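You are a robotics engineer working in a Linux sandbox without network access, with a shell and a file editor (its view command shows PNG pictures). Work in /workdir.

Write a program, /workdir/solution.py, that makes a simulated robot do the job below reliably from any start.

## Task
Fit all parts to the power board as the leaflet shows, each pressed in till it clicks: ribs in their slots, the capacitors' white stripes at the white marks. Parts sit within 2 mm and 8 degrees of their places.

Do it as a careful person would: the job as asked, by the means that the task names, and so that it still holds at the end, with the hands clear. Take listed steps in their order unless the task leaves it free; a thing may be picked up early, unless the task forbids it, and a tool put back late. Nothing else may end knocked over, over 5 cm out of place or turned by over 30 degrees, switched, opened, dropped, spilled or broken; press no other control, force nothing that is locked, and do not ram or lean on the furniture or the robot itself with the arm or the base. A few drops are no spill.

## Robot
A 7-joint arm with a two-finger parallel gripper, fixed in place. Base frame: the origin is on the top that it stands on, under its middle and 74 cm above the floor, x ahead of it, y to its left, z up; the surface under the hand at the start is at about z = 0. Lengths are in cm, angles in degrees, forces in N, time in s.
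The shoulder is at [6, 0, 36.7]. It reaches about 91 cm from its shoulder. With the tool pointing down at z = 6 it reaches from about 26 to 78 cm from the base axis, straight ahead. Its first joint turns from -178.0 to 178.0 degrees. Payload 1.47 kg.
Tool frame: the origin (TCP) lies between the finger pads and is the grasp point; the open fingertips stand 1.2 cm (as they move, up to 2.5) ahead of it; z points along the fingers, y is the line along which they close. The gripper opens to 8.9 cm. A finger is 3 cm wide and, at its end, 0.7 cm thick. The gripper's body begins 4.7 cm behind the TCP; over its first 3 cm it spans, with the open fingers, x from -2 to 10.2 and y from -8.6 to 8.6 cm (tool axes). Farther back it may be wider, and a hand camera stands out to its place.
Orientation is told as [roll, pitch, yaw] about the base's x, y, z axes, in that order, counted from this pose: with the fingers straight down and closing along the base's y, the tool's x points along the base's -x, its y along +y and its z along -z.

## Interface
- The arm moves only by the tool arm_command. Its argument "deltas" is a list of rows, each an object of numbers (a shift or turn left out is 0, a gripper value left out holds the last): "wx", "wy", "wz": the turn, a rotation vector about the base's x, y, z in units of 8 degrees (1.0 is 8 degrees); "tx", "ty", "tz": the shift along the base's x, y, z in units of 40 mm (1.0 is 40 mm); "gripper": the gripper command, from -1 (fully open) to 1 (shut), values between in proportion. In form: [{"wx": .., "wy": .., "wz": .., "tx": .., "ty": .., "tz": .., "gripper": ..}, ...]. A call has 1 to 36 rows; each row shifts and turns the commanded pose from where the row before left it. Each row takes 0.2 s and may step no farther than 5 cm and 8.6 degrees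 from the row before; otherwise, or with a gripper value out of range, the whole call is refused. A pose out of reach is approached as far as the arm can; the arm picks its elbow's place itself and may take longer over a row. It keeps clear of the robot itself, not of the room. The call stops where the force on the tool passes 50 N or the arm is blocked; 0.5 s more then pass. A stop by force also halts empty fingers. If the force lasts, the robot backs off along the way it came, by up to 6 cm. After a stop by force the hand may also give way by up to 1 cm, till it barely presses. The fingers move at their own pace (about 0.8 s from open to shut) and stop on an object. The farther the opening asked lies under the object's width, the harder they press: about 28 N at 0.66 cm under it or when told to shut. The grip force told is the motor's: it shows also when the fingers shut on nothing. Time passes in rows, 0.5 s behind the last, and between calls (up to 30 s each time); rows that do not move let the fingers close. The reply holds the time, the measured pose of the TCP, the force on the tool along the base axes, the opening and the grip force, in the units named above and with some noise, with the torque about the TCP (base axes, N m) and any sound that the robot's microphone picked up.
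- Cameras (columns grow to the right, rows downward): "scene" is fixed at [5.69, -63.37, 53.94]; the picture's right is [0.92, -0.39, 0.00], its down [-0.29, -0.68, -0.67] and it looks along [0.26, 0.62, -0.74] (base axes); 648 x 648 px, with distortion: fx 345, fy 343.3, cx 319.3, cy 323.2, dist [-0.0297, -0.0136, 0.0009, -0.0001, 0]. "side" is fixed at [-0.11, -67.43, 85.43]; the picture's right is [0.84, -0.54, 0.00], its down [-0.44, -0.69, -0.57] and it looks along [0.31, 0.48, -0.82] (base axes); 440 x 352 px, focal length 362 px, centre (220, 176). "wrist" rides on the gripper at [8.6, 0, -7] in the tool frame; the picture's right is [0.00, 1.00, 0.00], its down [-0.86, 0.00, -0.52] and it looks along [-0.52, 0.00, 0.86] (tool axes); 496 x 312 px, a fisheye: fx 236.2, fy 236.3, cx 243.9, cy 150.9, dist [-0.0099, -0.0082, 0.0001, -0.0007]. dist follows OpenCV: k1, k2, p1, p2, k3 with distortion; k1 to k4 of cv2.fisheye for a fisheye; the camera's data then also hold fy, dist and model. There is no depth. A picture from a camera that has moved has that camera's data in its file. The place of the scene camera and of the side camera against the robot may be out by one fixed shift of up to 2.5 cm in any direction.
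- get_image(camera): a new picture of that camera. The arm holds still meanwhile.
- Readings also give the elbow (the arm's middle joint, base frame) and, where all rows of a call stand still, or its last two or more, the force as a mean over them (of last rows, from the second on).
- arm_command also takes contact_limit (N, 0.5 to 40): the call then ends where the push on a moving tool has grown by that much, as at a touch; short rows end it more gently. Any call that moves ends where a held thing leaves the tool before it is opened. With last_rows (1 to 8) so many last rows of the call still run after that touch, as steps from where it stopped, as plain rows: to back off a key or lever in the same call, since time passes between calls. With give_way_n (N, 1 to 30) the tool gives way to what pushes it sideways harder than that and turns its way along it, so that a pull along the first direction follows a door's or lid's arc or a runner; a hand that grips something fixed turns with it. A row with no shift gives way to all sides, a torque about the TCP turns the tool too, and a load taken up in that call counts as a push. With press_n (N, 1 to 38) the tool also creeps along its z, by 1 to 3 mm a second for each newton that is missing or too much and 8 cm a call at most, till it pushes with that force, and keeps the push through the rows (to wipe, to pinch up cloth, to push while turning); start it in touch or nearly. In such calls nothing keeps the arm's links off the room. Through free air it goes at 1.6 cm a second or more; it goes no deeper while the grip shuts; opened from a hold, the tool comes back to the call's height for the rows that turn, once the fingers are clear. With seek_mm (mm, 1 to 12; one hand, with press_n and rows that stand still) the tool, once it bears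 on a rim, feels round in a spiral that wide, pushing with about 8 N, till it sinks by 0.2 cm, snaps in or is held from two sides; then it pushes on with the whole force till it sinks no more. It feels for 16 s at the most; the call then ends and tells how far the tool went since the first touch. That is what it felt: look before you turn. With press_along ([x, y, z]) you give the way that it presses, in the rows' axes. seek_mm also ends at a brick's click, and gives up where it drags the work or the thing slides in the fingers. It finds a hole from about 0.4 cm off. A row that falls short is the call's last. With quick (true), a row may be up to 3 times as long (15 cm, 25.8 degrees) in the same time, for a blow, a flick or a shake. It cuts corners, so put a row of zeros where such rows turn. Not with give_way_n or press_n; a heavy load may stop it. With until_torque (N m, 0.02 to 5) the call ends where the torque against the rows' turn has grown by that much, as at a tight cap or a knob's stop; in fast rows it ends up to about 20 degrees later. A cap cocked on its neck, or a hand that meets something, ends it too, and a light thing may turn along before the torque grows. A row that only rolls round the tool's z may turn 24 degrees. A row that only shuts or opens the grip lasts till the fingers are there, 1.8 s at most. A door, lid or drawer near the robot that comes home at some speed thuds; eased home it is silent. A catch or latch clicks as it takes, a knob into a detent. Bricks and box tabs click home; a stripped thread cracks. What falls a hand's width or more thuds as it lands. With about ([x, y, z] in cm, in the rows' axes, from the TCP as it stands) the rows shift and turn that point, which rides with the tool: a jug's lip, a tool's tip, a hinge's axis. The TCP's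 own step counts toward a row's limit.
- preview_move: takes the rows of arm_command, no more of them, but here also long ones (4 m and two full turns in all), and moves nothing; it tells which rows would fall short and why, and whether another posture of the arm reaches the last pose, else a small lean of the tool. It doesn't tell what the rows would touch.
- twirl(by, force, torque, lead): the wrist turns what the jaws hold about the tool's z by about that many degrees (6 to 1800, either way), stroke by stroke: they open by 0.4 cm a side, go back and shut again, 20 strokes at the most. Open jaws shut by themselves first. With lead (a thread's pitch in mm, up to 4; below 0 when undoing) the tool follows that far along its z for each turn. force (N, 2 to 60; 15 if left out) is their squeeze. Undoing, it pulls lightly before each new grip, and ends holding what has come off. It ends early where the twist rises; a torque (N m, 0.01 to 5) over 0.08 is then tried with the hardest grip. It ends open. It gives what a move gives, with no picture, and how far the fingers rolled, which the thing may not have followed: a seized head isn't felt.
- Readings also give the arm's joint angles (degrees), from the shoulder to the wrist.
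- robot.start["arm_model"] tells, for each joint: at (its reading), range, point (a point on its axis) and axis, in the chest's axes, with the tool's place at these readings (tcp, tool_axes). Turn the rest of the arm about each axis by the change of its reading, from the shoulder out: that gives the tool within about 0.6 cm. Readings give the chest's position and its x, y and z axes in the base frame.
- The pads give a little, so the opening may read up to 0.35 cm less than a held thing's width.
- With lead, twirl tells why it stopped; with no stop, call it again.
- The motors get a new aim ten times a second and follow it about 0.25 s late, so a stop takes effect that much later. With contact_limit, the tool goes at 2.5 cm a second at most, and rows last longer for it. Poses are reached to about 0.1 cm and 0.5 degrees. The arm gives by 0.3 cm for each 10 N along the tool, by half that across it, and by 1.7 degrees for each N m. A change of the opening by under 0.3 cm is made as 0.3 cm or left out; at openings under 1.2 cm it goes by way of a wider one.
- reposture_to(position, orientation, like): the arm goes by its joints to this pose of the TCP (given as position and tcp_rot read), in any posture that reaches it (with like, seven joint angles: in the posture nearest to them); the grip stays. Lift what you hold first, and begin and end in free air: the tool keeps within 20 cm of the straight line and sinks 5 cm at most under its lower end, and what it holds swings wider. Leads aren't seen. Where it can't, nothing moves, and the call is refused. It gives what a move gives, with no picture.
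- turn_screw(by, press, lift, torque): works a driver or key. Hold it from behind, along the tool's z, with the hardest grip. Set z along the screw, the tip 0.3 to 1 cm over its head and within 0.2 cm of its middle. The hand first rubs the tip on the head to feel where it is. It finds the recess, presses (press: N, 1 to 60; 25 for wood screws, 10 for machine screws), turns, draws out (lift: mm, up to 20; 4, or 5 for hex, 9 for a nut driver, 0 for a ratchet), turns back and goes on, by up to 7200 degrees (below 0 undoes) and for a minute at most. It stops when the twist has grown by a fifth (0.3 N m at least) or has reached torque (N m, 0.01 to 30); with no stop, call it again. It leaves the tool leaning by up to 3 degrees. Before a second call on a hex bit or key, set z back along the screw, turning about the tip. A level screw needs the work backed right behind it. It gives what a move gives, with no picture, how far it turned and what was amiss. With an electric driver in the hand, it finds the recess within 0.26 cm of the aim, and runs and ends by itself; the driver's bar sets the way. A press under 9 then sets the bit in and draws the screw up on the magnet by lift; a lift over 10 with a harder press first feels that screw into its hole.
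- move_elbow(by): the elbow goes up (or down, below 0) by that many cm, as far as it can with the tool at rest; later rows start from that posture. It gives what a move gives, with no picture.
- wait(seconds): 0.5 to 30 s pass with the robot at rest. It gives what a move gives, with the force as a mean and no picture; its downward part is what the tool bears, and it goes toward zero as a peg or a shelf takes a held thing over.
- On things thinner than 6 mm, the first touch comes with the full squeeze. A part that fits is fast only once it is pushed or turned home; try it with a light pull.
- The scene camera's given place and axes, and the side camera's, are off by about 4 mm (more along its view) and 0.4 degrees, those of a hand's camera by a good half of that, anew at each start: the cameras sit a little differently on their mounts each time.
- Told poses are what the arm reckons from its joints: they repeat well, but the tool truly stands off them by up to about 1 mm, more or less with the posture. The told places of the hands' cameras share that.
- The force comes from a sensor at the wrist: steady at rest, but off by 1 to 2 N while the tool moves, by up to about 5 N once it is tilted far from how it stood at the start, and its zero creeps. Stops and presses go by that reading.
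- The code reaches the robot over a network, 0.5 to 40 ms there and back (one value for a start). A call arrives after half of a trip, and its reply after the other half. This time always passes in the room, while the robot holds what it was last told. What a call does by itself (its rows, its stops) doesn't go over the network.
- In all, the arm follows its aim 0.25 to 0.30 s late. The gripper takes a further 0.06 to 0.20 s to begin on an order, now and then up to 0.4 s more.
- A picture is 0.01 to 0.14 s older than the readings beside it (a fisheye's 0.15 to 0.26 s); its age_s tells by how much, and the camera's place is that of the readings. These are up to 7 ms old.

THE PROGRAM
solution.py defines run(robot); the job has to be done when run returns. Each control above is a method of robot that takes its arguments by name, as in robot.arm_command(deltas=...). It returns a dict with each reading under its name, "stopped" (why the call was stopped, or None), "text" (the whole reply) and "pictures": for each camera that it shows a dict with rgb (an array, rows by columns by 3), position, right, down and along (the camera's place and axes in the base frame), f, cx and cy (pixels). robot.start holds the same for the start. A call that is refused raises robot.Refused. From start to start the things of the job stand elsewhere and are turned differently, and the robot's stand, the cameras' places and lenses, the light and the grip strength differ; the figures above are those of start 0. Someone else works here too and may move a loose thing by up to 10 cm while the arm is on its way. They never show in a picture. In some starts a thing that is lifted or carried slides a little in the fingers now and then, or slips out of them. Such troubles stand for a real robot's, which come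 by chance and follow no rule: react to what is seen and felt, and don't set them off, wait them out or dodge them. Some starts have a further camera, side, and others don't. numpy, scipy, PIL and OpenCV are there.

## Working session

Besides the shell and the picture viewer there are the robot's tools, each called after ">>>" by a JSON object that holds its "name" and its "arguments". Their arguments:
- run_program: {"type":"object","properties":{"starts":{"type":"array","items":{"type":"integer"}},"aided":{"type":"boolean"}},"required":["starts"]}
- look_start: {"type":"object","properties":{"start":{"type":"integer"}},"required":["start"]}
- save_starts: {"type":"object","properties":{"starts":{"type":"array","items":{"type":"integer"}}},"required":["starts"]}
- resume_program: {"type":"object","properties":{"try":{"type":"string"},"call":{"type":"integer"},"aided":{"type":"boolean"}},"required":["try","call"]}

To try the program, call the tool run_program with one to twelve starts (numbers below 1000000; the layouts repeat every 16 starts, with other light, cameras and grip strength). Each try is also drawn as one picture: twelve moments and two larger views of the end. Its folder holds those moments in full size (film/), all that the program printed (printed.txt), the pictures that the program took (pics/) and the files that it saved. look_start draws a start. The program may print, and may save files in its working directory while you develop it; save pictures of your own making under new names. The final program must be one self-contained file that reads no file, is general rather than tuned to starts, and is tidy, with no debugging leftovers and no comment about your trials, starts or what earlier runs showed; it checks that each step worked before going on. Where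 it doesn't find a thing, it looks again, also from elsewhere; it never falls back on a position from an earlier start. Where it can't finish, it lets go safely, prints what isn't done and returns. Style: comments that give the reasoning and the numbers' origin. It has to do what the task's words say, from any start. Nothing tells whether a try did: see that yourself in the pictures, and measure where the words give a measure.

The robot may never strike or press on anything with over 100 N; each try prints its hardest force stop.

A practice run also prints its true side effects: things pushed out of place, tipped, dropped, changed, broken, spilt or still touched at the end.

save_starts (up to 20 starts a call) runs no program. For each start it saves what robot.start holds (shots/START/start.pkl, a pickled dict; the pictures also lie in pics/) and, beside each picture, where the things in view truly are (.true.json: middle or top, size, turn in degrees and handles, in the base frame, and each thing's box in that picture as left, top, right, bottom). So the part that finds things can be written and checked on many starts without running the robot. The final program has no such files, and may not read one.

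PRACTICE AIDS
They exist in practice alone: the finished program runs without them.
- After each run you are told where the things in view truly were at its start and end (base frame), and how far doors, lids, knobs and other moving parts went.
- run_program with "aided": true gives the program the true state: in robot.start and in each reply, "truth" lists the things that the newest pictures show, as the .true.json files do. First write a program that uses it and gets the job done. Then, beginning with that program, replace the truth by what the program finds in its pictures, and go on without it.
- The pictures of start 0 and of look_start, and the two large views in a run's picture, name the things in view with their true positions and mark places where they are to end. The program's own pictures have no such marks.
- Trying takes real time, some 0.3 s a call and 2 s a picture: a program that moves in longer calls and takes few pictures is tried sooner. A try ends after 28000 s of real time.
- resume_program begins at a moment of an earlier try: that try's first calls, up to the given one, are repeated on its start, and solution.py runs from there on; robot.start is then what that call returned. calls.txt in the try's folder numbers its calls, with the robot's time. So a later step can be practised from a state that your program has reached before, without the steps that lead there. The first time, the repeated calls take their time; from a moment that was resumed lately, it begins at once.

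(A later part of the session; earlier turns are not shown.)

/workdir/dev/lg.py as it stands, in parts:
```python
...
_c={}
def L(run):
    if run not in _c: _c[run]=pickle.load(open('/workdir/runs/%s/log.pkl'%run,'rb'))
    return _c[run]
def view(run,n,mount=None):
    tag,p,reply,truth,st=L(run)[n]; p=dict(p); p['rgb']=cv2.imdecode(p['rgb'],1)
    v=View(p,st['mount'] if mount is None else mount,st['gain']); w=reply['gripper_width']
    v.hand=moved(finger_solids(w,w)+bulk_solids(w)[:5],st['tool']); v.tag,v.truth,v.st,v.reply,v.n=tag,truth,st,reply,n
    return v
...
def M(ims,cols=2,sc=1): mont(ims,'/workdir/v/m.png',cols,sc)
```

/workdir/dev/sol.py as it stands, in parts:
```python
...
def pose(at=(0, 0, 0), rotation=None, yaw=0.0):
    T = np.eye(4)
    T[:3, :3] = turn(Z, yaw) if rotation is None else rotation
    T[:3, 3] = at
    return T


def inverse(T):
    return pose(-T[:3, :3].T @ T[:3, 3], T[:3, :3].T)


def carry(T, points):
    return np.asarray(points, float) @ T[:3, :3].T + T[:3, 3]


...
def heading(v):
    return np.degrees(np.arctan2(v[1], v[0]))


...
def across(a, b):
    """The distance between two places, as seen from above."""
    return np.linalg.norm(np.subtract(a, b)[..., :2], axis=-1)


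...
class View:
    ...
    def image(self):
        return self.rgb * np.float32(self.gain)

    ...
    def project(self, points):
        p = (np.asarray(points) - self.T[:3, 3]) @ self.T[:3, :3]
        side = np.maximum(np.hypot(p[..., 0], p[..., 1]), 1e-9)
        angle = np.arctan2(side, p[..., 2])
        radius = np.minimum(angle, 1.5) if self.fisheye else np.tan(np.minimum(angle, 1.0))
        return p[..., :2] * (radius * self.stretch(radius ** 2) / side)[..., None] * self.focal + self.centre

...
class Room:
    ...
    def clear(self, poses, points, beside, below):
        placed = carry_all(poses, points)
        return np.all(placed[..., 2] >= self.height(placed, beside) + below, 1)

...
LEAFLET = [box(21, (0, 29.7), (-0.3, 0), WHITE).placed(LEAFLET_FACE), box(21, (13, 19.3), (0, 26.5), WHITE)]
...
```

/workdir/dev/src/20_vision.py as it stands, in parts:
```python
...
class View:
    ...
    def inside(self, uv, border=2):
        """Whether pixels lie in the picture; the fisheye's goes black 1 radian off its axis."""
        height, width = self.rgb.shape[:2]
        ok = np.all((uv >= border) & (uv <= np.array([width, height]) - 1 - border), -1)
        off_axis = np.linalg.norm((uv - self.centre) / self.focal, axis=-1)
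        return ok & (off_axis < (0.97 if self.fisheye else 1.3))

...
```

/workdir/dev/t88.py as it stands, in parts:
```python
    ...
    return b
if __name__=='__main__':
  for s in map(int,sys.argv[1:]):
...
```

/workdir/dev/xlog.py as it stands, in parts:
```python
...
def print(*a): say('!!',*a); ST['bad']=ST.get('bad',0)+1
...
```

```bash
cd /workdir/dev; cat src/35_eye.py src/50_bench.py
```

```text
def looking(target, distance, yaw, slant, above=0.0):
    """The tool pose whose camera sees a point from a distance, along a line that runs towards
    yaw and is slant off the vertical, `above` degrees over the picture's middle."""
    sight = turn(Z, yaw) @ turn(Y, -slant) @ -Z
    R = turn(Z, yaw) @ turn(Y, 31 - slant - above) @ DOWN       # the camera leans in by 31 degrees
    return pose(np.asarray(target) - distance * sight - R @ CAMERA[:3, 3], R)


class Eye:
    """The hand's camera, with what has been found out about its colours and its mount."""

    def __init__(self, arm):
        self.arm, self.gain, self.mount = arm, 1.0, np.eye(4)

    def snap(self):
        view = View(self.arm.robot.get_image(camera="wrist")["pictures"]["wrist"], self.mount, self.gain)
        width = self.arm.width
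        view.hand = moved(finger_solids(width, width) + bulk_solids(width)[:5], self.arm.tool)
        return view

    def overlook(self, place, room, furthest=56):
        """A picture of a place from 43 cm up, where the hand passes over the leaflets."""
        foot = self.arm.chain.shoulder * [1, 1, 0]
        out = (place - foot) * [1, 1, 0]
        tools, costs = [], []
        for radius, twist in itertools.product(np.linspace(38, furthest, 4), range(-90, 91, 30)):
            camera = foot + radius * unit(out) + 43 * Z
            tool = looking(place, np.linalg.norm(place - camera), heading(-out) + twist, 0, 2)
            tilt = np.cross(-Z, unit(place - camera))
            tools.append(shifted(nudged(pose(), np.r_[0, 0, 0, tilt]) @ shifted(tool, -place), place))
            costs.append(abs(radius - np.linalg.norm(out)) / 12 + abs(twist) / 150)
        return self.look_from(np.array(tools), np.array(costs), room)

    def look_at(self, target, room, earlier=(), distances=(17, 22, 28), sides=(), within=0):
        """A close picture of a point, from as new a side as the room and the arm allow;
        if sides are given, from within so many degrees of one of these directions."""
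        options = np.array([(distance, yaw, slant, above) for distance in distances for yaw in range(0, 360, 20)
                            for slant, above in ((8, 8), (22, 8), (38, 8), (38, -8), (52, -8))])
        tools = np.array([looking(target, *option) for option in options])
        sights = (tools @ CAMERA)[:, :3, 3] - target
        costs = (options[:, 0] - distances[0]) / 6 + np.abs(options[:, 2] - 38) / 30 + (options[:, 3] < 0) / 3
        for view in earlier:
            costs += 6 * np.maximum(1 - between(sights, view.T[:3, 3] - target) / 65, 0)
        if len(sides):
            costs += np.maximum(np.min([between(sights, side) for side in sides], 0) - within, 0) / 3
        on_sight = target + sights[:, None] * np.linspace(0.25, 1, 10)[:, None]
        unhidden = np.all(on_sight[..., 2] > room.height(on_sight, 0.9), 1)
        return self.look_from(tools[unhidden], costs[unhidden], room)

    def look_from(self, tools, costs, room):
        """A picture from one of these poses: the cheapest, counting the arm's effort."""
        ranked = []
        for n in sorted(np.flatnonzero(room.takes_hand(tools, WIDEST, WIDEST, 1.3)), key=lambda n: costs[n]):
            if len(ranked) >= 12 and costs[n] > min(ranked)[0] - 0.3:
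                break
            effort = self.arm.chain.best(tools[n], room, self.arm.joints, step=8.0)[1]
            if np.isfinite(effort):
                ranked.append((costs[n] + effort / 2, n))
        self.arm.opening = WIDEST
        for _, n in sorted(ranked)[:6]:
            try:
                self.arm.travel(tools[n], room)
                return self.snap()
            except Trouble as trouble:
                print("No view from there:", trouble)
        raise Trouble("can't get a view")

    def calibrate(self, views, board, others):
        """Find the camera's mount: the one with which all views agree on the board's pose."""
        for within in (1.3, 0.8, 0.4, 0):
            priors = belief([10, 10, 0.03, 0.1, 0.1, 100]), belief([0.3, 0.3, 0.3, 0.4, 0.4, 0.4])
            H = np.kron(np.diag([1, 0]), priors[0]) + np.kron(np.diag([0, 1]), priors[1])
            g = np.r_[priors[0] @ offset(levelled(board), board), priors[1] @ offset(np.eye(4), self.mount)]
            for view in views:
                view.T = view.told @ self.mount
                match = Match(view, BOARD, board, others, slack=0.5 + within)
                start = match.slid_into_place(board, within) if within else board
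                fit = align([match], start, np.linspace(1, 0, 6), edges_only=True)
                # The arm's own reckoning adds an error to each view.
                weight = np.linalg.inv(np.linalg.inv(fit.H + np.eye(6)) + np.linalg.inv(RECKONING))
                # A camera that sits further one way sees the board further the other way.
                R, lever = view.T[:3, :3], np.cross(board[:3, 3] - view.T[:3, 3], np.eye(3))
                J = np.hstack([np.eye(6), -np.block([[R, lever @ R], [0 * R, R]])])
                H, g = H + J.T @ weight @ J, g + J.T @ weight @ offset(fit.T, board)
            change = np.linalg.solve(H, g)
            board, self.mount = nudged(board, change[:6]), nudged(self.mount, change[6:])
        return board


RECKONING = belief([0.04, 0.04, 0.04, 0.08, 0.08, 0.08])


# ---------------------------------------------------------------------------- bench

# The robot's own stand, its foot and the pole on the stand (from the scene camera).
STAND = [box((-15, 14.3), (-13.4, 22), (0, 10.5), BLACK), tube(6, 0, (0, 30), 7.5, WHITE),
         tube(-12, 17, (0, 90), 6, BLACK)]
# Places to look over, in the board's frame: along it, and further round where that isn't enough.
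ALONG = [(-30, 3, 0), (-11, -7, 0), (11, -7, 0), (30, 3, 0)]
ROUND = [(38, 14, 0), (25, -22, 0), (0, -25, 0), (-30, -22, 0), (-38, 16, 0)]
OURS = 55       # no part lies further than this from the board's middle


class Goal:
    """Where a part is to go: on the table or into a fixture's socket. final: to be pressed home."""

    def __init__(self, T, cost=0.0, fixture=None, socket=None, final=False):
        self.T, self.cost, self.fixture, self.socket, self.final = T, cost, fixture, socket, final


class Bench:
    """What is known of the table and the things on it."""

    def __init__(self, arm, eye):
        self.arm, self.eye = arm, eye
        self.places, self.leaflets, self.wall = {}, [], []
        self.parts, self.blobs = [], []
        self.examined, self.examined_before = [], []        # places, since the last look round and before it
        self.table = self.bare = self.clutter = None        # two masks and a height, over PLAN

    def solids(self, without=None):
        """What may hide a thing in a picture."""
        fixtures = [moved(fixture.solids, T) for fixture, T in self.places.items() if fixture is not without]
        parts = [moved(part.kind.solids, part.T) for part in self.parts if part is not without]
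        return sum(fixtures + parts, STAND[:1] + self.leaflets)

    def room(self, without=()):
        """What the hand must keep clear of. Till the leaflets are found they may be anywhere."""
        if self.clutter is None:
            return Room(STAND + [tube(6, 0, (0, 27), 95, WHITE)])
        fixtures = [moved(fixture.hull, T) for fixture, T in self.places.items()]
        parts = [moved(part.kind.solids, part.T) for part in self.parts if part not in without]
        # Over the board's own green and black, a faint blob is as a rule only the board.
        blobs = [blob.solid for blob in self.blobs if blob.real and blob not in without
                 and (blob.strength > 0.45 or not self.over_board(blob.place))]
        return Room(sum(fixtures + parts, STAND + self.leaflets + self.wall + blobs), self.clutter)

    def over_board(self, place):
        return np.all(np.abs(carry(inverse(self.places[BOARD]), place)[:2]) < (13.4, 8.1))

    def loose(self):
        return [part for part in self.parts if not part.socket]

    def nest_at(self, place, kinds):
        """The nest or socket at a place, for one of these kinds, or None."""
        nests = (Goal(T @ socket.seat, 0, fixture, socket) for fixture, T in self.places.items()
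                 for socket in fixture.sockets if socket.kind in kinds)
        return next((nest for nest in nests if across(nest.T[:3, 3], place) < 1.3), None)

    def find_board(self):
        """Swing round the robot, nearest first, till a picture shows the board."""
        shoulder, room = self.arm.chain.shoulder, self.room()
        here = heading(self.arm.tool[:3, 3] - shoulder)
        for radius in (38, 52):
            for azimuth in sorted(range(-105, 106, 35), key=lambda a: abs(a - here)):
                place = shoulder * [1, 1, 0] + turn(Z, azimuth) @ X * radius
                view = self.eye.overlook(place, room, furthest=48)
                view.gain = TABLE[1] / np.percentile(view.rgb[..., 1], 70)
                board, _, agreement = find_fixture(BOARD, [view], across(PLAN, place) < 28)
                if agreement > 0.38:        # the board gives 0.5 and more, other things under 0.3
                    self.eye.gain = table_gain([view], board)
                    return board
        raise Trouble("the board isn't to be seen")

    def overlook(self, board, places):
        places, room = carry(board, places), self.room()
        if across(places[0], self.arm.tool[:3, 3]) > across(places[-1], self.arm.tool[:3, 3]):
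            places = places[::-1]
        return [self.eye.overlook(place, room) for place in places]

    def survey(self):
        """Find the board, the leaflets, the blocks and where parts seem to be. The camera's
        mount is measured now, while the board is bare and so just like its model."""
        board = self.find_board()
        views = self.overlook(board, ALONG)
        self.eye.gain = table_gain(views, board)
        for view in views:
            view.gain = self.eye.gain
        nearest = sorted(views, key=lambda view: apart(view.T, board)[0])[:2]
        self.places[BOARD] = board = levelled(fit_fixture(BOARD, nearest, board)[0].T)
        leaflets = [T for T, contrast in find_leaflets(views, board) if contrast > 0.2]
        self.leaflets = [solid for T in leaflets for solid in moved(LEAFLET, T)]
        # The leaflets stand with their backs to a wall.
        back = max([carry(inverse(board), T[:3, 3])[1] for T in leaflets] + [12]) + 19.5
        self.wall = moved([box(110, (back, back + 8), (0, 90), WHITE)], board)
        self.take_stock(views)      # roughly, to keep clear of things
        close, room = [], self.room()
        for x in (-5, 5, 5, -5):
            close.append(self.eye.look_at(carry(board, (x, 0, 3)), room, close, distances=(22, 27)))
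        self.places = {BOARD: self.eye.calibrate(close, board, self.solids(without=BOARD))}
        for view in views + close:
            view.T = view.told @ self.eye.mount
        blocks = self.take_stock(views)
        self.blobs = self.sightings(views + close, board[:3, 3], OURS)
        for block in blocks:
            self.examine_block(block)

    def search(self):
        """Look over the whole table again, for something that isn't where it was or is missing."""
        for block in self.take_stock(self.overlook(self.places[BOARD], ALONG + ROUND)):
            self.examine_block(block)

    def take_stock(self, views):
        """Find the table, blobs and blocks in views from above; gives the blocks in new places."""
        board, fresh = self.places[BOARD], []
        x, y, _ = np.moveaxis(carry(inverse(board), PLAN), -1, 0)
        beside = (np.abs(x) < 45) & (y > -28) & (y < 18) & ((np.abs(x) > 18) | (y < -13))
        # In its place a block scores well over these; the two share one plate, so the plainer goes last.
        for block, enough in ((CARD_BLOCK, 0.8), (RING_BLOCK, 0.65)):
            T, likeness, agreement = find_fixture(block, views, beside, self.solids(without=block))
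            known = block in self.places and np.all(np.less(apart(T, self.places[block]), (0.6, 3)))
            if likeness + agreement > enough and not known:
                self.places[block] = T
                fresh.append(block)
            if block in self.places:
                beside &= across(PLAN, self.places[block][:3, 3]) > 12
        self.map_table(views)
        self.blobs = self.sightings(views, board[:3, 3], OURS)
        self.examined, self.examined_before = [], self.examined_before + self.examined
        # Another job's things begin 38 cm from the board. The furthest are tall, and as grey as the table.
        far = across(PLAN, board[:3, 3])
        self.clutter = np.where(far > OURS, 10, 4.5 * ((far > 38) & ~self.bare))
        for T, radius in [(T, 13) for T in self.places.values()] + [(part.T, 5) for part in self.parts]:
            self.clutter[across(PLAN, T[:3, 3]) < radius] = 0
        return fresh

    def map_table(self, views):
        """The table is the hull of its larger bare patches."""
        self.bare = bare_table(views)
        regions, _ = ndimage.label(self.bare)
        sizes = np.bincount(regions.ravel()) * PLAN_CELL ** 2
        self.bare &= sizes[regions] > 150
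        self.table = np.zeros(self.bare.shape, np.uint8)
        if self.bare.any():
            cv2.fillConvexPoly(self.table, cv2.convexHull(cv2.findNonZero(np.uint8(self.bare))), 1)

    def sightings(self, views, centre, radius):
        def unreadable(hue):        # from afar, the board's sockets and their shade run together
            return self.leaflets + (moved(BOARD.frame, self.places[BOARD]) if hue == "black" and radius == OURS else [])

        return [blob for blob in sightings(views, self.solids(), unreadable, centre, radius)
                if across(blob.place, centre) < radius - 1 and self.table[plan_cell(blob.place)]]

    def examine_block(self, block):
        views, room, centre = [], self.room(), carry(self.places[block], 2 * Z)
        for _ in range(3):
            views.append(self.eye.look_at(centre, room, views, distances=(21, 26, 31)))
        self.places[block] = levelled(fit_fixture(block, views, self.places[block], self.solids(without=block))[0].T)
        self.digest(views, centre, 14)
        self.places[block] = levelled(fit_fixture(block, views, self.places[block], self.solids(without=block))[0].T)
        for part in self.loose():
            if block is CARD_BLOCK and across(part.T[:3, 3], centre) < 9 and part.sure and lean(part.T[:3, 2]) < 1:
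                part.studied = True

    def examine(self, place, radius):
        """Look at a place from three sides, and from more while a part there is in doubt.
        What has only been seen from further off may have been misread, and is made out anew."""
        self.examined.append(place)
        for part in self.loose():
            part.sure &= across(part.T[:3, 3], place) > 2.5
        views, room, ends = [], self.room(), ()
        for count in range(1, 7):
            views.append(self.eye.look_at(place, room, views, sides=ends, within=44))
            if count >= 3:
                self.digest(views[-4:], place, radius)
                there = [part for part in self.loose() if across(part.T[:3, 3], place) < 2.5]
                unknown = [blob for blob in self.blobs if blob.real and across(blob.place, place) < 2.5]
                if all(part.sure for part in there) and (there or not unknown or count > 3):
                    break
                # Which way round a part lies shows best at its ends.
                ends = [sign * part.T[:3, 2] for part in there if lean(part.T[:3, 2]) > 45 for sign in (-1, 1)]
        self.clutter[bare_table(views) & (across(PLAN, place) < 14) & (self.clutter < 10)] = 0
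        for part in there:
            part.studied = True
            if part.kind is CAPACITOR and lean(part.T[:3, 2]) < 20:
                part.T = self.read_stripe(part)

    def read_stripe(self, part):
        """An upright capacitor's pose, with its turn taken from a picture that faces the stripe."""
        facing, views = part.T[:3, :3] @ unit(Z - Y), []
        spinning = belief([0.3, 0.3, 0.3, 0.05, 0.05, 30], part.T[:3, :3])
        starts = [part.T @ pose(yaw=yaw) for yaw in (0, -25, 25)]
        for _ in range(3):
            views.append(self.eye.look_at(part.T[:3, 3], self.room(), views, sides=[facing], within=18))
            matches = watching(views[-1:], CAPACITOR, part.T, self.solids(without=part), 0.05, 0.5)
            fit = min((align(matches, T, CLOSING_IN[1:], (T, spinning)) for T in starts), key=lambda fit: fit.left)
            if fit.share < FITS:
                return pose(part.T[:3, 3], fit.T[:3, :3])
        raise Trouble("the capacitor's stripe can't be made out")

    def digest(self, views, centre, radius):
        """Bring what is known round a place up to date with close views of it."""
        doubtful, tried = [], []
        for part in self.loose():
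            if across(part.T[:3, 3], centre) < radius - 1:
                fit = self.refit(part, views, 0.5) if part.sure else None
                if fit is None or fit.share > FITS and fit.area > 8 or apart(fit.T, part.T)[0] > 0.7:
                    self.parts.remove(part)
                    doubtful.append(part)
                elif fit.share < FITS:
                    part.T = fit.T
        for _ in range(3):
            blobs, found = self.sightings(views, centre, radius), []
            for blob in blobs:
                blob.real = blob.strength > (0.36 if blob.hue == "black" else 0.15)     # seen close, parts give more
                if blob.real and all(across(blob.place, place) > 2 for place in tried):
                    part = self.make_out(blob, views, doubtful)
                    tried.append(blob.place if part is None else part.T[:3, 3])
                    if part is not None:
                        self.parts.append(part)
                        found.append(part)
            for part in found:      # each fits better once its neighbours are known
                part.T = self.refit(part, views, 0.3).T
                self.clutter[across(PLAN, part.T[:3, 3]) < 5] = 0
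            if not found:
                break
        for part in doubtful:       # in a socket of its own colour, a part makes no plain blob
            if self.over_board(part.T[:3, 3]) and all(apart(part.T, other.T)[0] > 2 for other in self.parts):
                fit = self.refit_cocked(part, views)
                if fit.share + apart(fit.T, part.T)[0] / 10 < FITS + 0.1 and fit.area > 6:
                    self.parts.append(Part(part.kind, fit.T, True))
        self.blobs = blobs + [blob for blob in self.blobs if across(blob.place, centre) > radius - 1
                              and all(across(blob.place, part.T[:3, 3]) > 2 for part in self.loose())]

    def make_out(self, blob, views, doubtful):
        """The part that a blob is, or None. A nest there says what to try first, and the
        parts that were thought to be there are tried too."""
        kinds, others = [kind for kind in KINDS if kind.hue == blob.hue], self.solids()
        views = [view for view in views if view.inside(view.project(blob.place), 25)]
        if len(views) < 2:
            return None
        nest = self.nest_at(blob.place, kinds)
        before = [(part.kind, part.T) for part in doubtful
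                  if part.kind in kinds and across(part.T[:3, 3], blob.place) < 2]
        readings = [recognise(views, [nest.socket.kind], [(nest.socket.kind, nest.T)], others)] if nest else []
        for way in (Outline, Match):
            if not any(share < FITS for _, share in readings):
                guesses = rough_guesses(views, kinds, blob.place, others, way) + before
                readings.append(recognise(views, kinds, guesses, others))
        part, share = min(readings, key=lambda reading: reading[1])
        apart_from_all = all(apart(part.T, other.T)[0] > 1.2 for other in self.parts)
        return part if share < FITS + 0.07 and apart_from_all else None

    def refit(self, part, views, doubt):
        """Fit a part that is within about doubt cm of its pose; level, if it rests flat."""
        matches = watching(views, part.kind, part.T, self.solids(without=part), 0.06, doubt + 0.2)
        prior = belief(doubt * np.array([1, 1, 1, 15, 15, 15]))
        fit = align(matches, part.T, (1, 1, 0.5, 0, 0, 0), (part.T, prior))
        nest = self.nest_at(fit.T[:3, 3], [part.kind])
        level = steadied(part.kind, fit.T, nest.socket.floor[2, 3] if nest else 0)
        return fit if level is None else align(matches, level, (0, 0, 0), (level, FLAT + belief([1, 1, 1, 9, 9, 9])))

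    def refit_cocked(self, part, views):
        """Fit a part that hasn't gone home: it may stand too high, or lean any way about its foot."""
        foot = pose(-part.kind.half[2] * Z)
        leaning = [part.T @ foot @ pose(0.6 * Z, turn(axis, 20)) @ inverse(foot) for axis in (X, -X, Y, -Y)]
        matches = watching(views, part.kind, part.T, self.solids(), 0.08, 1.5)
        best = improve([(part.kind, T) for T in [part.T, *leaning]], matches, CLOSING_IN)[0][1]
        return self.refit(Part(part.kind, best.T, True), views, 0.3)

    def spots(self, room, near, count=3):
        """Places on the bare table, with room round them, that the arm reaches with ease and by a short way."""
        free = self.bare & (room.height(PLAN) == 0)
        space = ndimage.distance_transform_edt(free) * PLAN_CELL
        costs = np.abs(across(PLAN, self.arm.chain.shoulder) - 46) / 10 + np.maximum(8 - space, 0) / 2
        far = across(PLAN, self.places[BOARD][:3, 3])       # further off, the table isn't well known
        costs += far / 40 + np.maximum(across(PLAN, near) - 15, 0) / 20 + 100 * ((space < 3.5) | (far > 38))
        costs += np.maximum(carry(inverse(self.places[BOARD]), PLAN)[..., 1], 0) / 10     # towards the leaflets
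        spots = []
        while len(spots) < count and costs.min() < 100:
            spots.append((PLAN.reshape(-1, 3)[costs.argmin()], costs.min()))
            costs[across(PLAN, spots[-1][0]) < 10] = 100
        return spots
```

```bash
cd /workdir/dev; cat > t130.py <<'E'
from lg import *
run='027_start82'
for n in range(0,16): print(n,L(run)[n][0][-60:])
ims=[]
st=L(run)[16][4]
for n in range(0,9):
    v=view(run,n); im=np.ascontiguousarray(v.image.clip(0,255).astype(np.uint8)[...,::-1])
    for T in st['leaflets'][::2]:
        pts=carry(T,[(x,y,0) for x in np.linspace(-21,21,22) for y in(-14.85,14.85)]+[(x,y,0) for x in(-21,21) for y in np.linspace(-14.85,14.85,16)])
        for u in v.project(pts):
            if np.all(np.isfinite(u)) and abs(u).max()<2000: cv2.circle(im,tuple(map(int,u)),2,(0,0,255),-1)
    ims.append(im)
M(ims[:6],3)
a=[cv2.imread('/workdir/runs/%s/film/%s.png'%(run,f)) for f in('00_0s','08_983s','09_1152s','11_1558s')]
print(a[0].shape)
cv2.imwrite('/workdir/v/n.png',np.hstack([x[324:,:324] for x in a]))
E
PYTHONPATH=. python3 t130.py
```

```text
Traceback (most recent call last):
  File "/workdir/dev/t130.py", line 1, in <module>
    from lg import *
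  File "/workdir/dev/lg.py", line 1, in <module>
    from t_util import *
  File "/workdir/dev/t_util.py", line 2, in <module>
    from sol import *
  File "/workdir/dev/sol.py", line 11, in <module>
    import cv2
ModuleNotFoundError: No module named 'cv2'
```

```bash
cd /workdir/dev; echo $PYTHONPATH; python3 t130.py
```

```text
0 run/run/survey/find_board/overlook/look_from
1 run/run/survey/overlook/overlook/look_from
2 run/run/survey/overlook/overlook/look_from
3 run/run/survey/overlook/overlook/look_from
4 run/run/survey/overlook/overlook/look_from
5 run/run/run/survey/look_at/look_from
6 run/run/run/survey/look_at/look_from
7 run/run/run/survey/look_at/look_from
8 run/run/run/survey/look_at/look_from
9 run/run/survey/examine_block/look_at/look_from
10 run/run/survey/examine_block/look_at/look_from
11 run/run/survey/examine_block/look_at/look_from
12 run/run/survey/examine_block/look_at/look_from
13 run/run/survey/examine_block/look_at/look_from
14 run/run/survey/examine_block/look_at/look_from
15 choose/examine/examine/look_at/look_from
(400, 640, 3)
```

View /workdir/v/m.png

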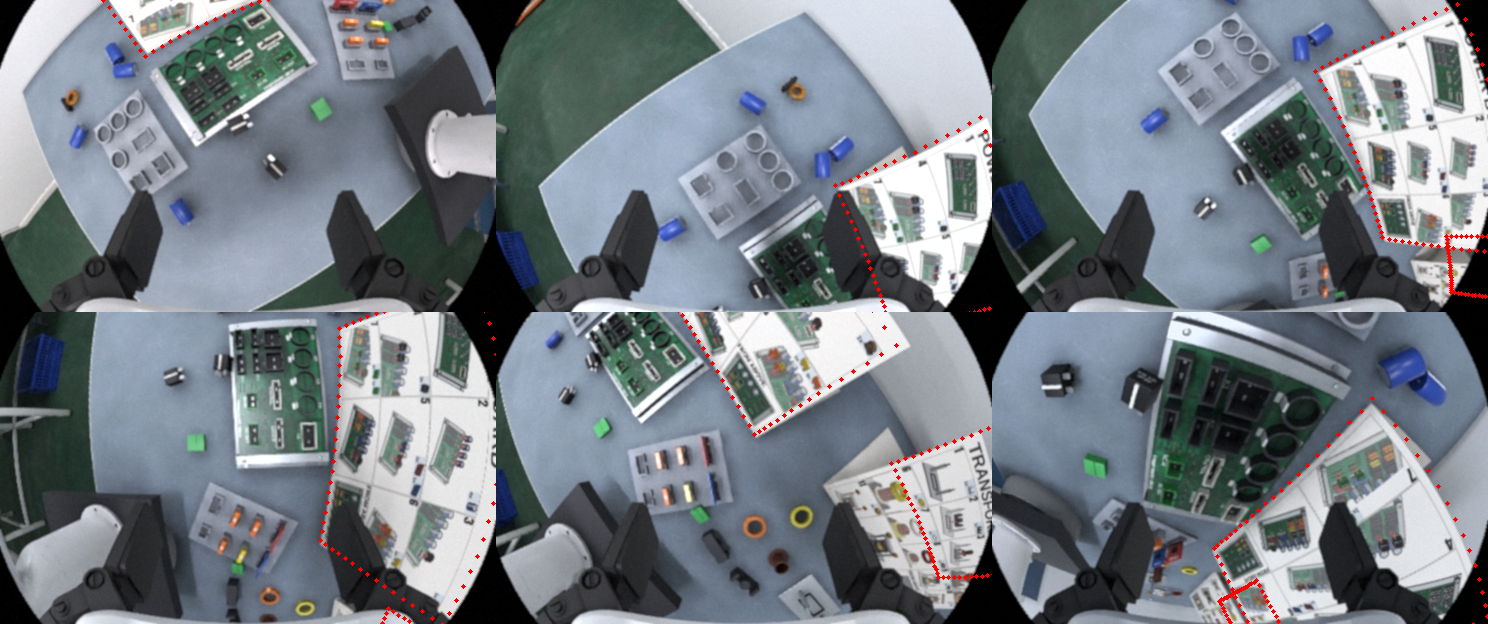

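```bash
cd /workdir/dev; cat > t131.py <<'E'
from lg import *
import lg,glob,os,re
runs=[os.path.basename(p) for p in glob.glob('/workdir/runs/02[3567]_start*') if os.path.exists(p+'/log.pkl')]
runs.sort(key=lambda r:(int(r.split('start')[1])%16,r))
data={}
for run in runs:
    Lg=L(run); idx=[n for n,e in enumerate(Lg[:30]) if 'survey/overlook' in e[0]]
    if not idx: continue
    close=[n for n,e in enumerate(Lg[:30]) if e[0].endswith('survey/look_at/look_from')]
    blk=[n for n,e in enumerate(Lg[:30]) if 'survey/examine_block' in e[0]]
    st=Lg[close[0]][4]; data[run]=dict(L=Lg[:max(close+blk)+2],idx=idx,close=close,blk=blk)
    B=st['places']['board']
    out=[]
    for T in st['leaflets'][::2]:
        F=T@inverse(LEAFLET[0].T); r=inverse(B)@F; out.append('(%5.1f %5.1f %4.0f)'%(r[0,3],r[1,3],heading(r[:3,0])))
    print(int(run.split('start')[1])%16,run,*out)
    lg._c.clear()
pickle.dump(data,open('/workdir/dev/surveys.pkl','wb'))
E
python3 t131.py
```

```text
0 023_start32 ( -0.0  14.4    0) ( 65.7  11.7    0)
0 025_start48 ( -0.7  14.3   -0) ( 65.0  12.5   -0)
0 026_start64 ( -0.4  14.4    0) ( 65.3  12.0    1)
0 027_start80 ( -0.3  14.7   -0) ( 66.0  12.4   -1)
1 025_start49 ( -0.3  14.6   -0) ( 65.1  12.6    3)
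1 026_start65 (  0.0  14.3    0) ( 65.4  12.0    0)
1 027_start81 ( -0.7  14.4    0) ( 65.7  12.0    1)
2 026_start66 (  8.6  10.3   -9) ( 65.0  12.6    3)
2 027_start82 (  8.4  10.2   -8) ( 72.3  27.6   -0)
3 023_start35 ( -0.3  14.3    0)
3 025_start51 ( -0.3  14.6   -0) ( 66.0  12.1   -0)
3 026_start67 ( -0.3  14.3   -1) ( 40.0  13.1   -4)
3 027_start83 ( -0.3  14.6    0)
4 026_start68 ( -0.3  14.6   -1) ( 65.4  11.8   -0)
4 027_start84 (  0.0  14.6    0) ( 65.3  12.6    2)
5 025_start53 (  3.3  11.9    4) ( 66.0  12.0   -0)
5 026_start69 (  3.0  11.9    4) ( 65.2  12.1   -0)
5 027_start85 (  3.3  11.9    4) ( 66.0  12.0   -0)
6 023_start38 ( 65.7  12.0   -0) ( -1.3  13.4   -0)
6 025_start54 ( -1.7  13.5    0)
6 026_start70 ( -1.3  13.6   -1) ( 65.5  12.1    1)
6 027_start86 ( -1.3  13.4    0)
7 026_start71 ( -0.3  14.3    0) ( 65.3  11.6   -0)
7 027_start87 ( -0.3  14.0   -1) ( 65.0  10.4   -3)
8 026_start72 (  1.3  14.7   -1)
9 025_start57 (  0.7  11.6    3) ( 65.3  12.3   -0)
9 026_start73 (  1.3  11.7    4) ( 65.4  12.2   -0)
10 023_start42 ( -0.3  14.4    0) ( 64.7  11.5   -1)
10 025_start58 ( -0.6  14.6   -1) ( 65.4  11.7   -1)
10 026_start74 ( -0.7  14.6   -1) ( 65.3  12.0    0)
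11 025_start59 (  0.0  14.3   -0) ( 65.0  12.3    2)
11 026_start75 ( -0.3  14.4   -1) ( 64.7  12.0    1)
12 025_start60 (  7.3  11.4    1) ( 48.0  12.0   -0)
12 027_start76 (  7.3  11.6    1) ( 48.7  12.3   -1)
13 023_start45 ( -0.3  14.4   -0) ( 65.3  11.7   -1)
13 025_start61 ( -0.3  14.3   -0) ( 72.4  25.5   -1)
13 027_start77 ( -0.3  14.3   -0) ( 65.7  12.3    1)
14 025_start62 (  6.0  13.6    3)
14 027_start78 (  6.0  13.7    3) ( 45.7  12.7   -6)
15 023_start47 ( -1.0  12.8    1) ( 65.7  12.4    2)
15 025_start63 ( -1.3  13.3   -0)
15 027_start79 ( -1.3  13.0   -0)
```

```bash
cd /workdir/dev; cat > t132.py <<'E'
from lg import *
import lg
D=pickle.load(open('surveys.pkl','rb'))
def load(run):
    lg._c[run]=D[run]['L']; st=D[run]['L'][D[run]['close'][0]][4]
    vs=[view(run,n) for n in D[run]['idx']]
    for v in vs: v.gain=st['gain']
    return vs,st['places']['board']
def truth2(run): return pose((48.3 if int(run.split('start')[1])%16==12 else 65.4,12,0))
if __name__=='__main__':
    ims=[]
    for run in '027_start82 025_start61 026_start67 027_start83 027_start78 027_start86 026_start72 027_start79 025_start62'.split():
        vs,B=load(run); F=B@truth2(run)@LEAFLET[0].T
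        pts=carry(F,[(x,y,0) for x in np.linspace(-21,21,22) for y in(-14.85,14.85)]+[(x,y,0) for x in(-21,21) for y in np.linspace(-14.85,14.85,16)])
        v=min(vs,key=lambda v:across(v.T[:3,3],F[:3,3])-100*v.inside(v.project(pts)).mean())
        im=np.ascontiguousarray(v.image.clip(0,255).astype(np.uint8)[...,::-1])
        for u in v.project(pts):
            if np.all(np.isfinite(u)) and abs(u).max()<2000: cv2.circle(im,tuple(map(int,u)),1,(0,0,255),-1)
        cv2.putText(im,run,(5,15),0,.5,(0,255,255)); ims.append(im)
    M(ims,3)
E
python3 t132.py; sed -n 1,75p src/20_vision.py
```

```text
# --------------------------------------------------------------------------- vision

def blur(image, sigma):
    return cv2.GaussianBlur(image, (0, 0), sigma)


def slopes_of(image):
    return [cv2.Sobel(image, -1, *order, ksize=1, scale=0.5) for order in ((1, 0), (0, 1))]


def grow(mask, pixels):
    size = 2 * int(round(pixels)) + 1
    return cv2.dilate(mask.astype(np.uint8), cv2.getStructuringElement(cv2.MORPH_ELLIPSE, (size, size))) > 0


def fill(image, known, sigma):
    """The image carried on smoothly from its known pixels into the others."""
    known = known.astype(np.float32)
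    total, weight = 1e-9 * TABLE.astype(np.float32), 1e-9
    for scale, share in ((1, 1), (3, 1e-2), (8, 1e-4)):
        total = total + share * blur(image * known[..., None], sigma * scale)
        weight = weight + share * blur(known, sigma * scale)[..., None]
    return total / weight


def hue_mask(image, hue):
    """The pixels that show a part's colour. The limits lie midway between its ratios of red
    and blue to green and those of the table (0.9, 1.12)."""
    r, g, b = np.moveaxis(image + 8, -1, 0)
    r, b = r / g, b / g
    if hue == "blue":
        return (b > 1.45) & (r < 1.0)
    if hue == "green":
        return (r < 0.7) & (b < 0.8)
    if hue == "pure green":     # midway between a terminal block's (0.6) and the bluer board's (0.75)
        return (r < 0.7) & (b < 0.66)
    if hue == "copper":
        return (r > 1.2) & (b < 0.9)
    if hue == "yellow":
        return (r > 0.9) & (r <= 1.2) & (b < 0.7)
    if hue == "red":
        return (r > 1.35) & (b >= 0.9)
    return (r > 0.87) & (r < 1.15) & (b > 0.9) & (b < 1.25) & (g < np.where(b < 1.08 * r, 110, 62))


class View:
    """A picture with its camera. mount corrects the told place of the hand's camera."""

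    def __init__(self, picture, mount=np.eye(4), gain=1.0):
        axes = np.array([picture["right"], picture["down"], picture["along"]], float).T
        self.told = pose(picture["position"], Rotation.from_matrix(axes).as_matrix())
        self.T = self.told @ mount
        self.rgb = picture["rgb"]
        self.gain = gain
        self.focal = np.array([picture["f"], picture.get("fy", picture["f"])])
        self.centre = np.array([picture["cx"], picture["cy"]])
        self.fisheye = picture.get("model") == "fisheye"
        self.k = np.array(picture.get("dist", np.zeros(5)), float)
        self.hand = []      # the hand's solids, in the base frame

    @property
    def image(self):
        return self.rgb * np.float32(self.gain)

    def stretch(self, square):
        """The lens's radial distortion (its tangential terms stay under half a pixel)."""
        terms = self.k[:4] if self.fisheye else self.k[[0, 1, 4]]
        return np.polyval(np.r_[terms[::-1], 1], square)

    def project(self, points):
        p = (np.asarray(points) - self.T[:3, 3]) @ self.T[:3, :3]
        side = np.maximum(np.hypot(p[..., 0], p[..., 1]), 1e-9)
        angle = np.arctan2(side, p[..., 2])
```

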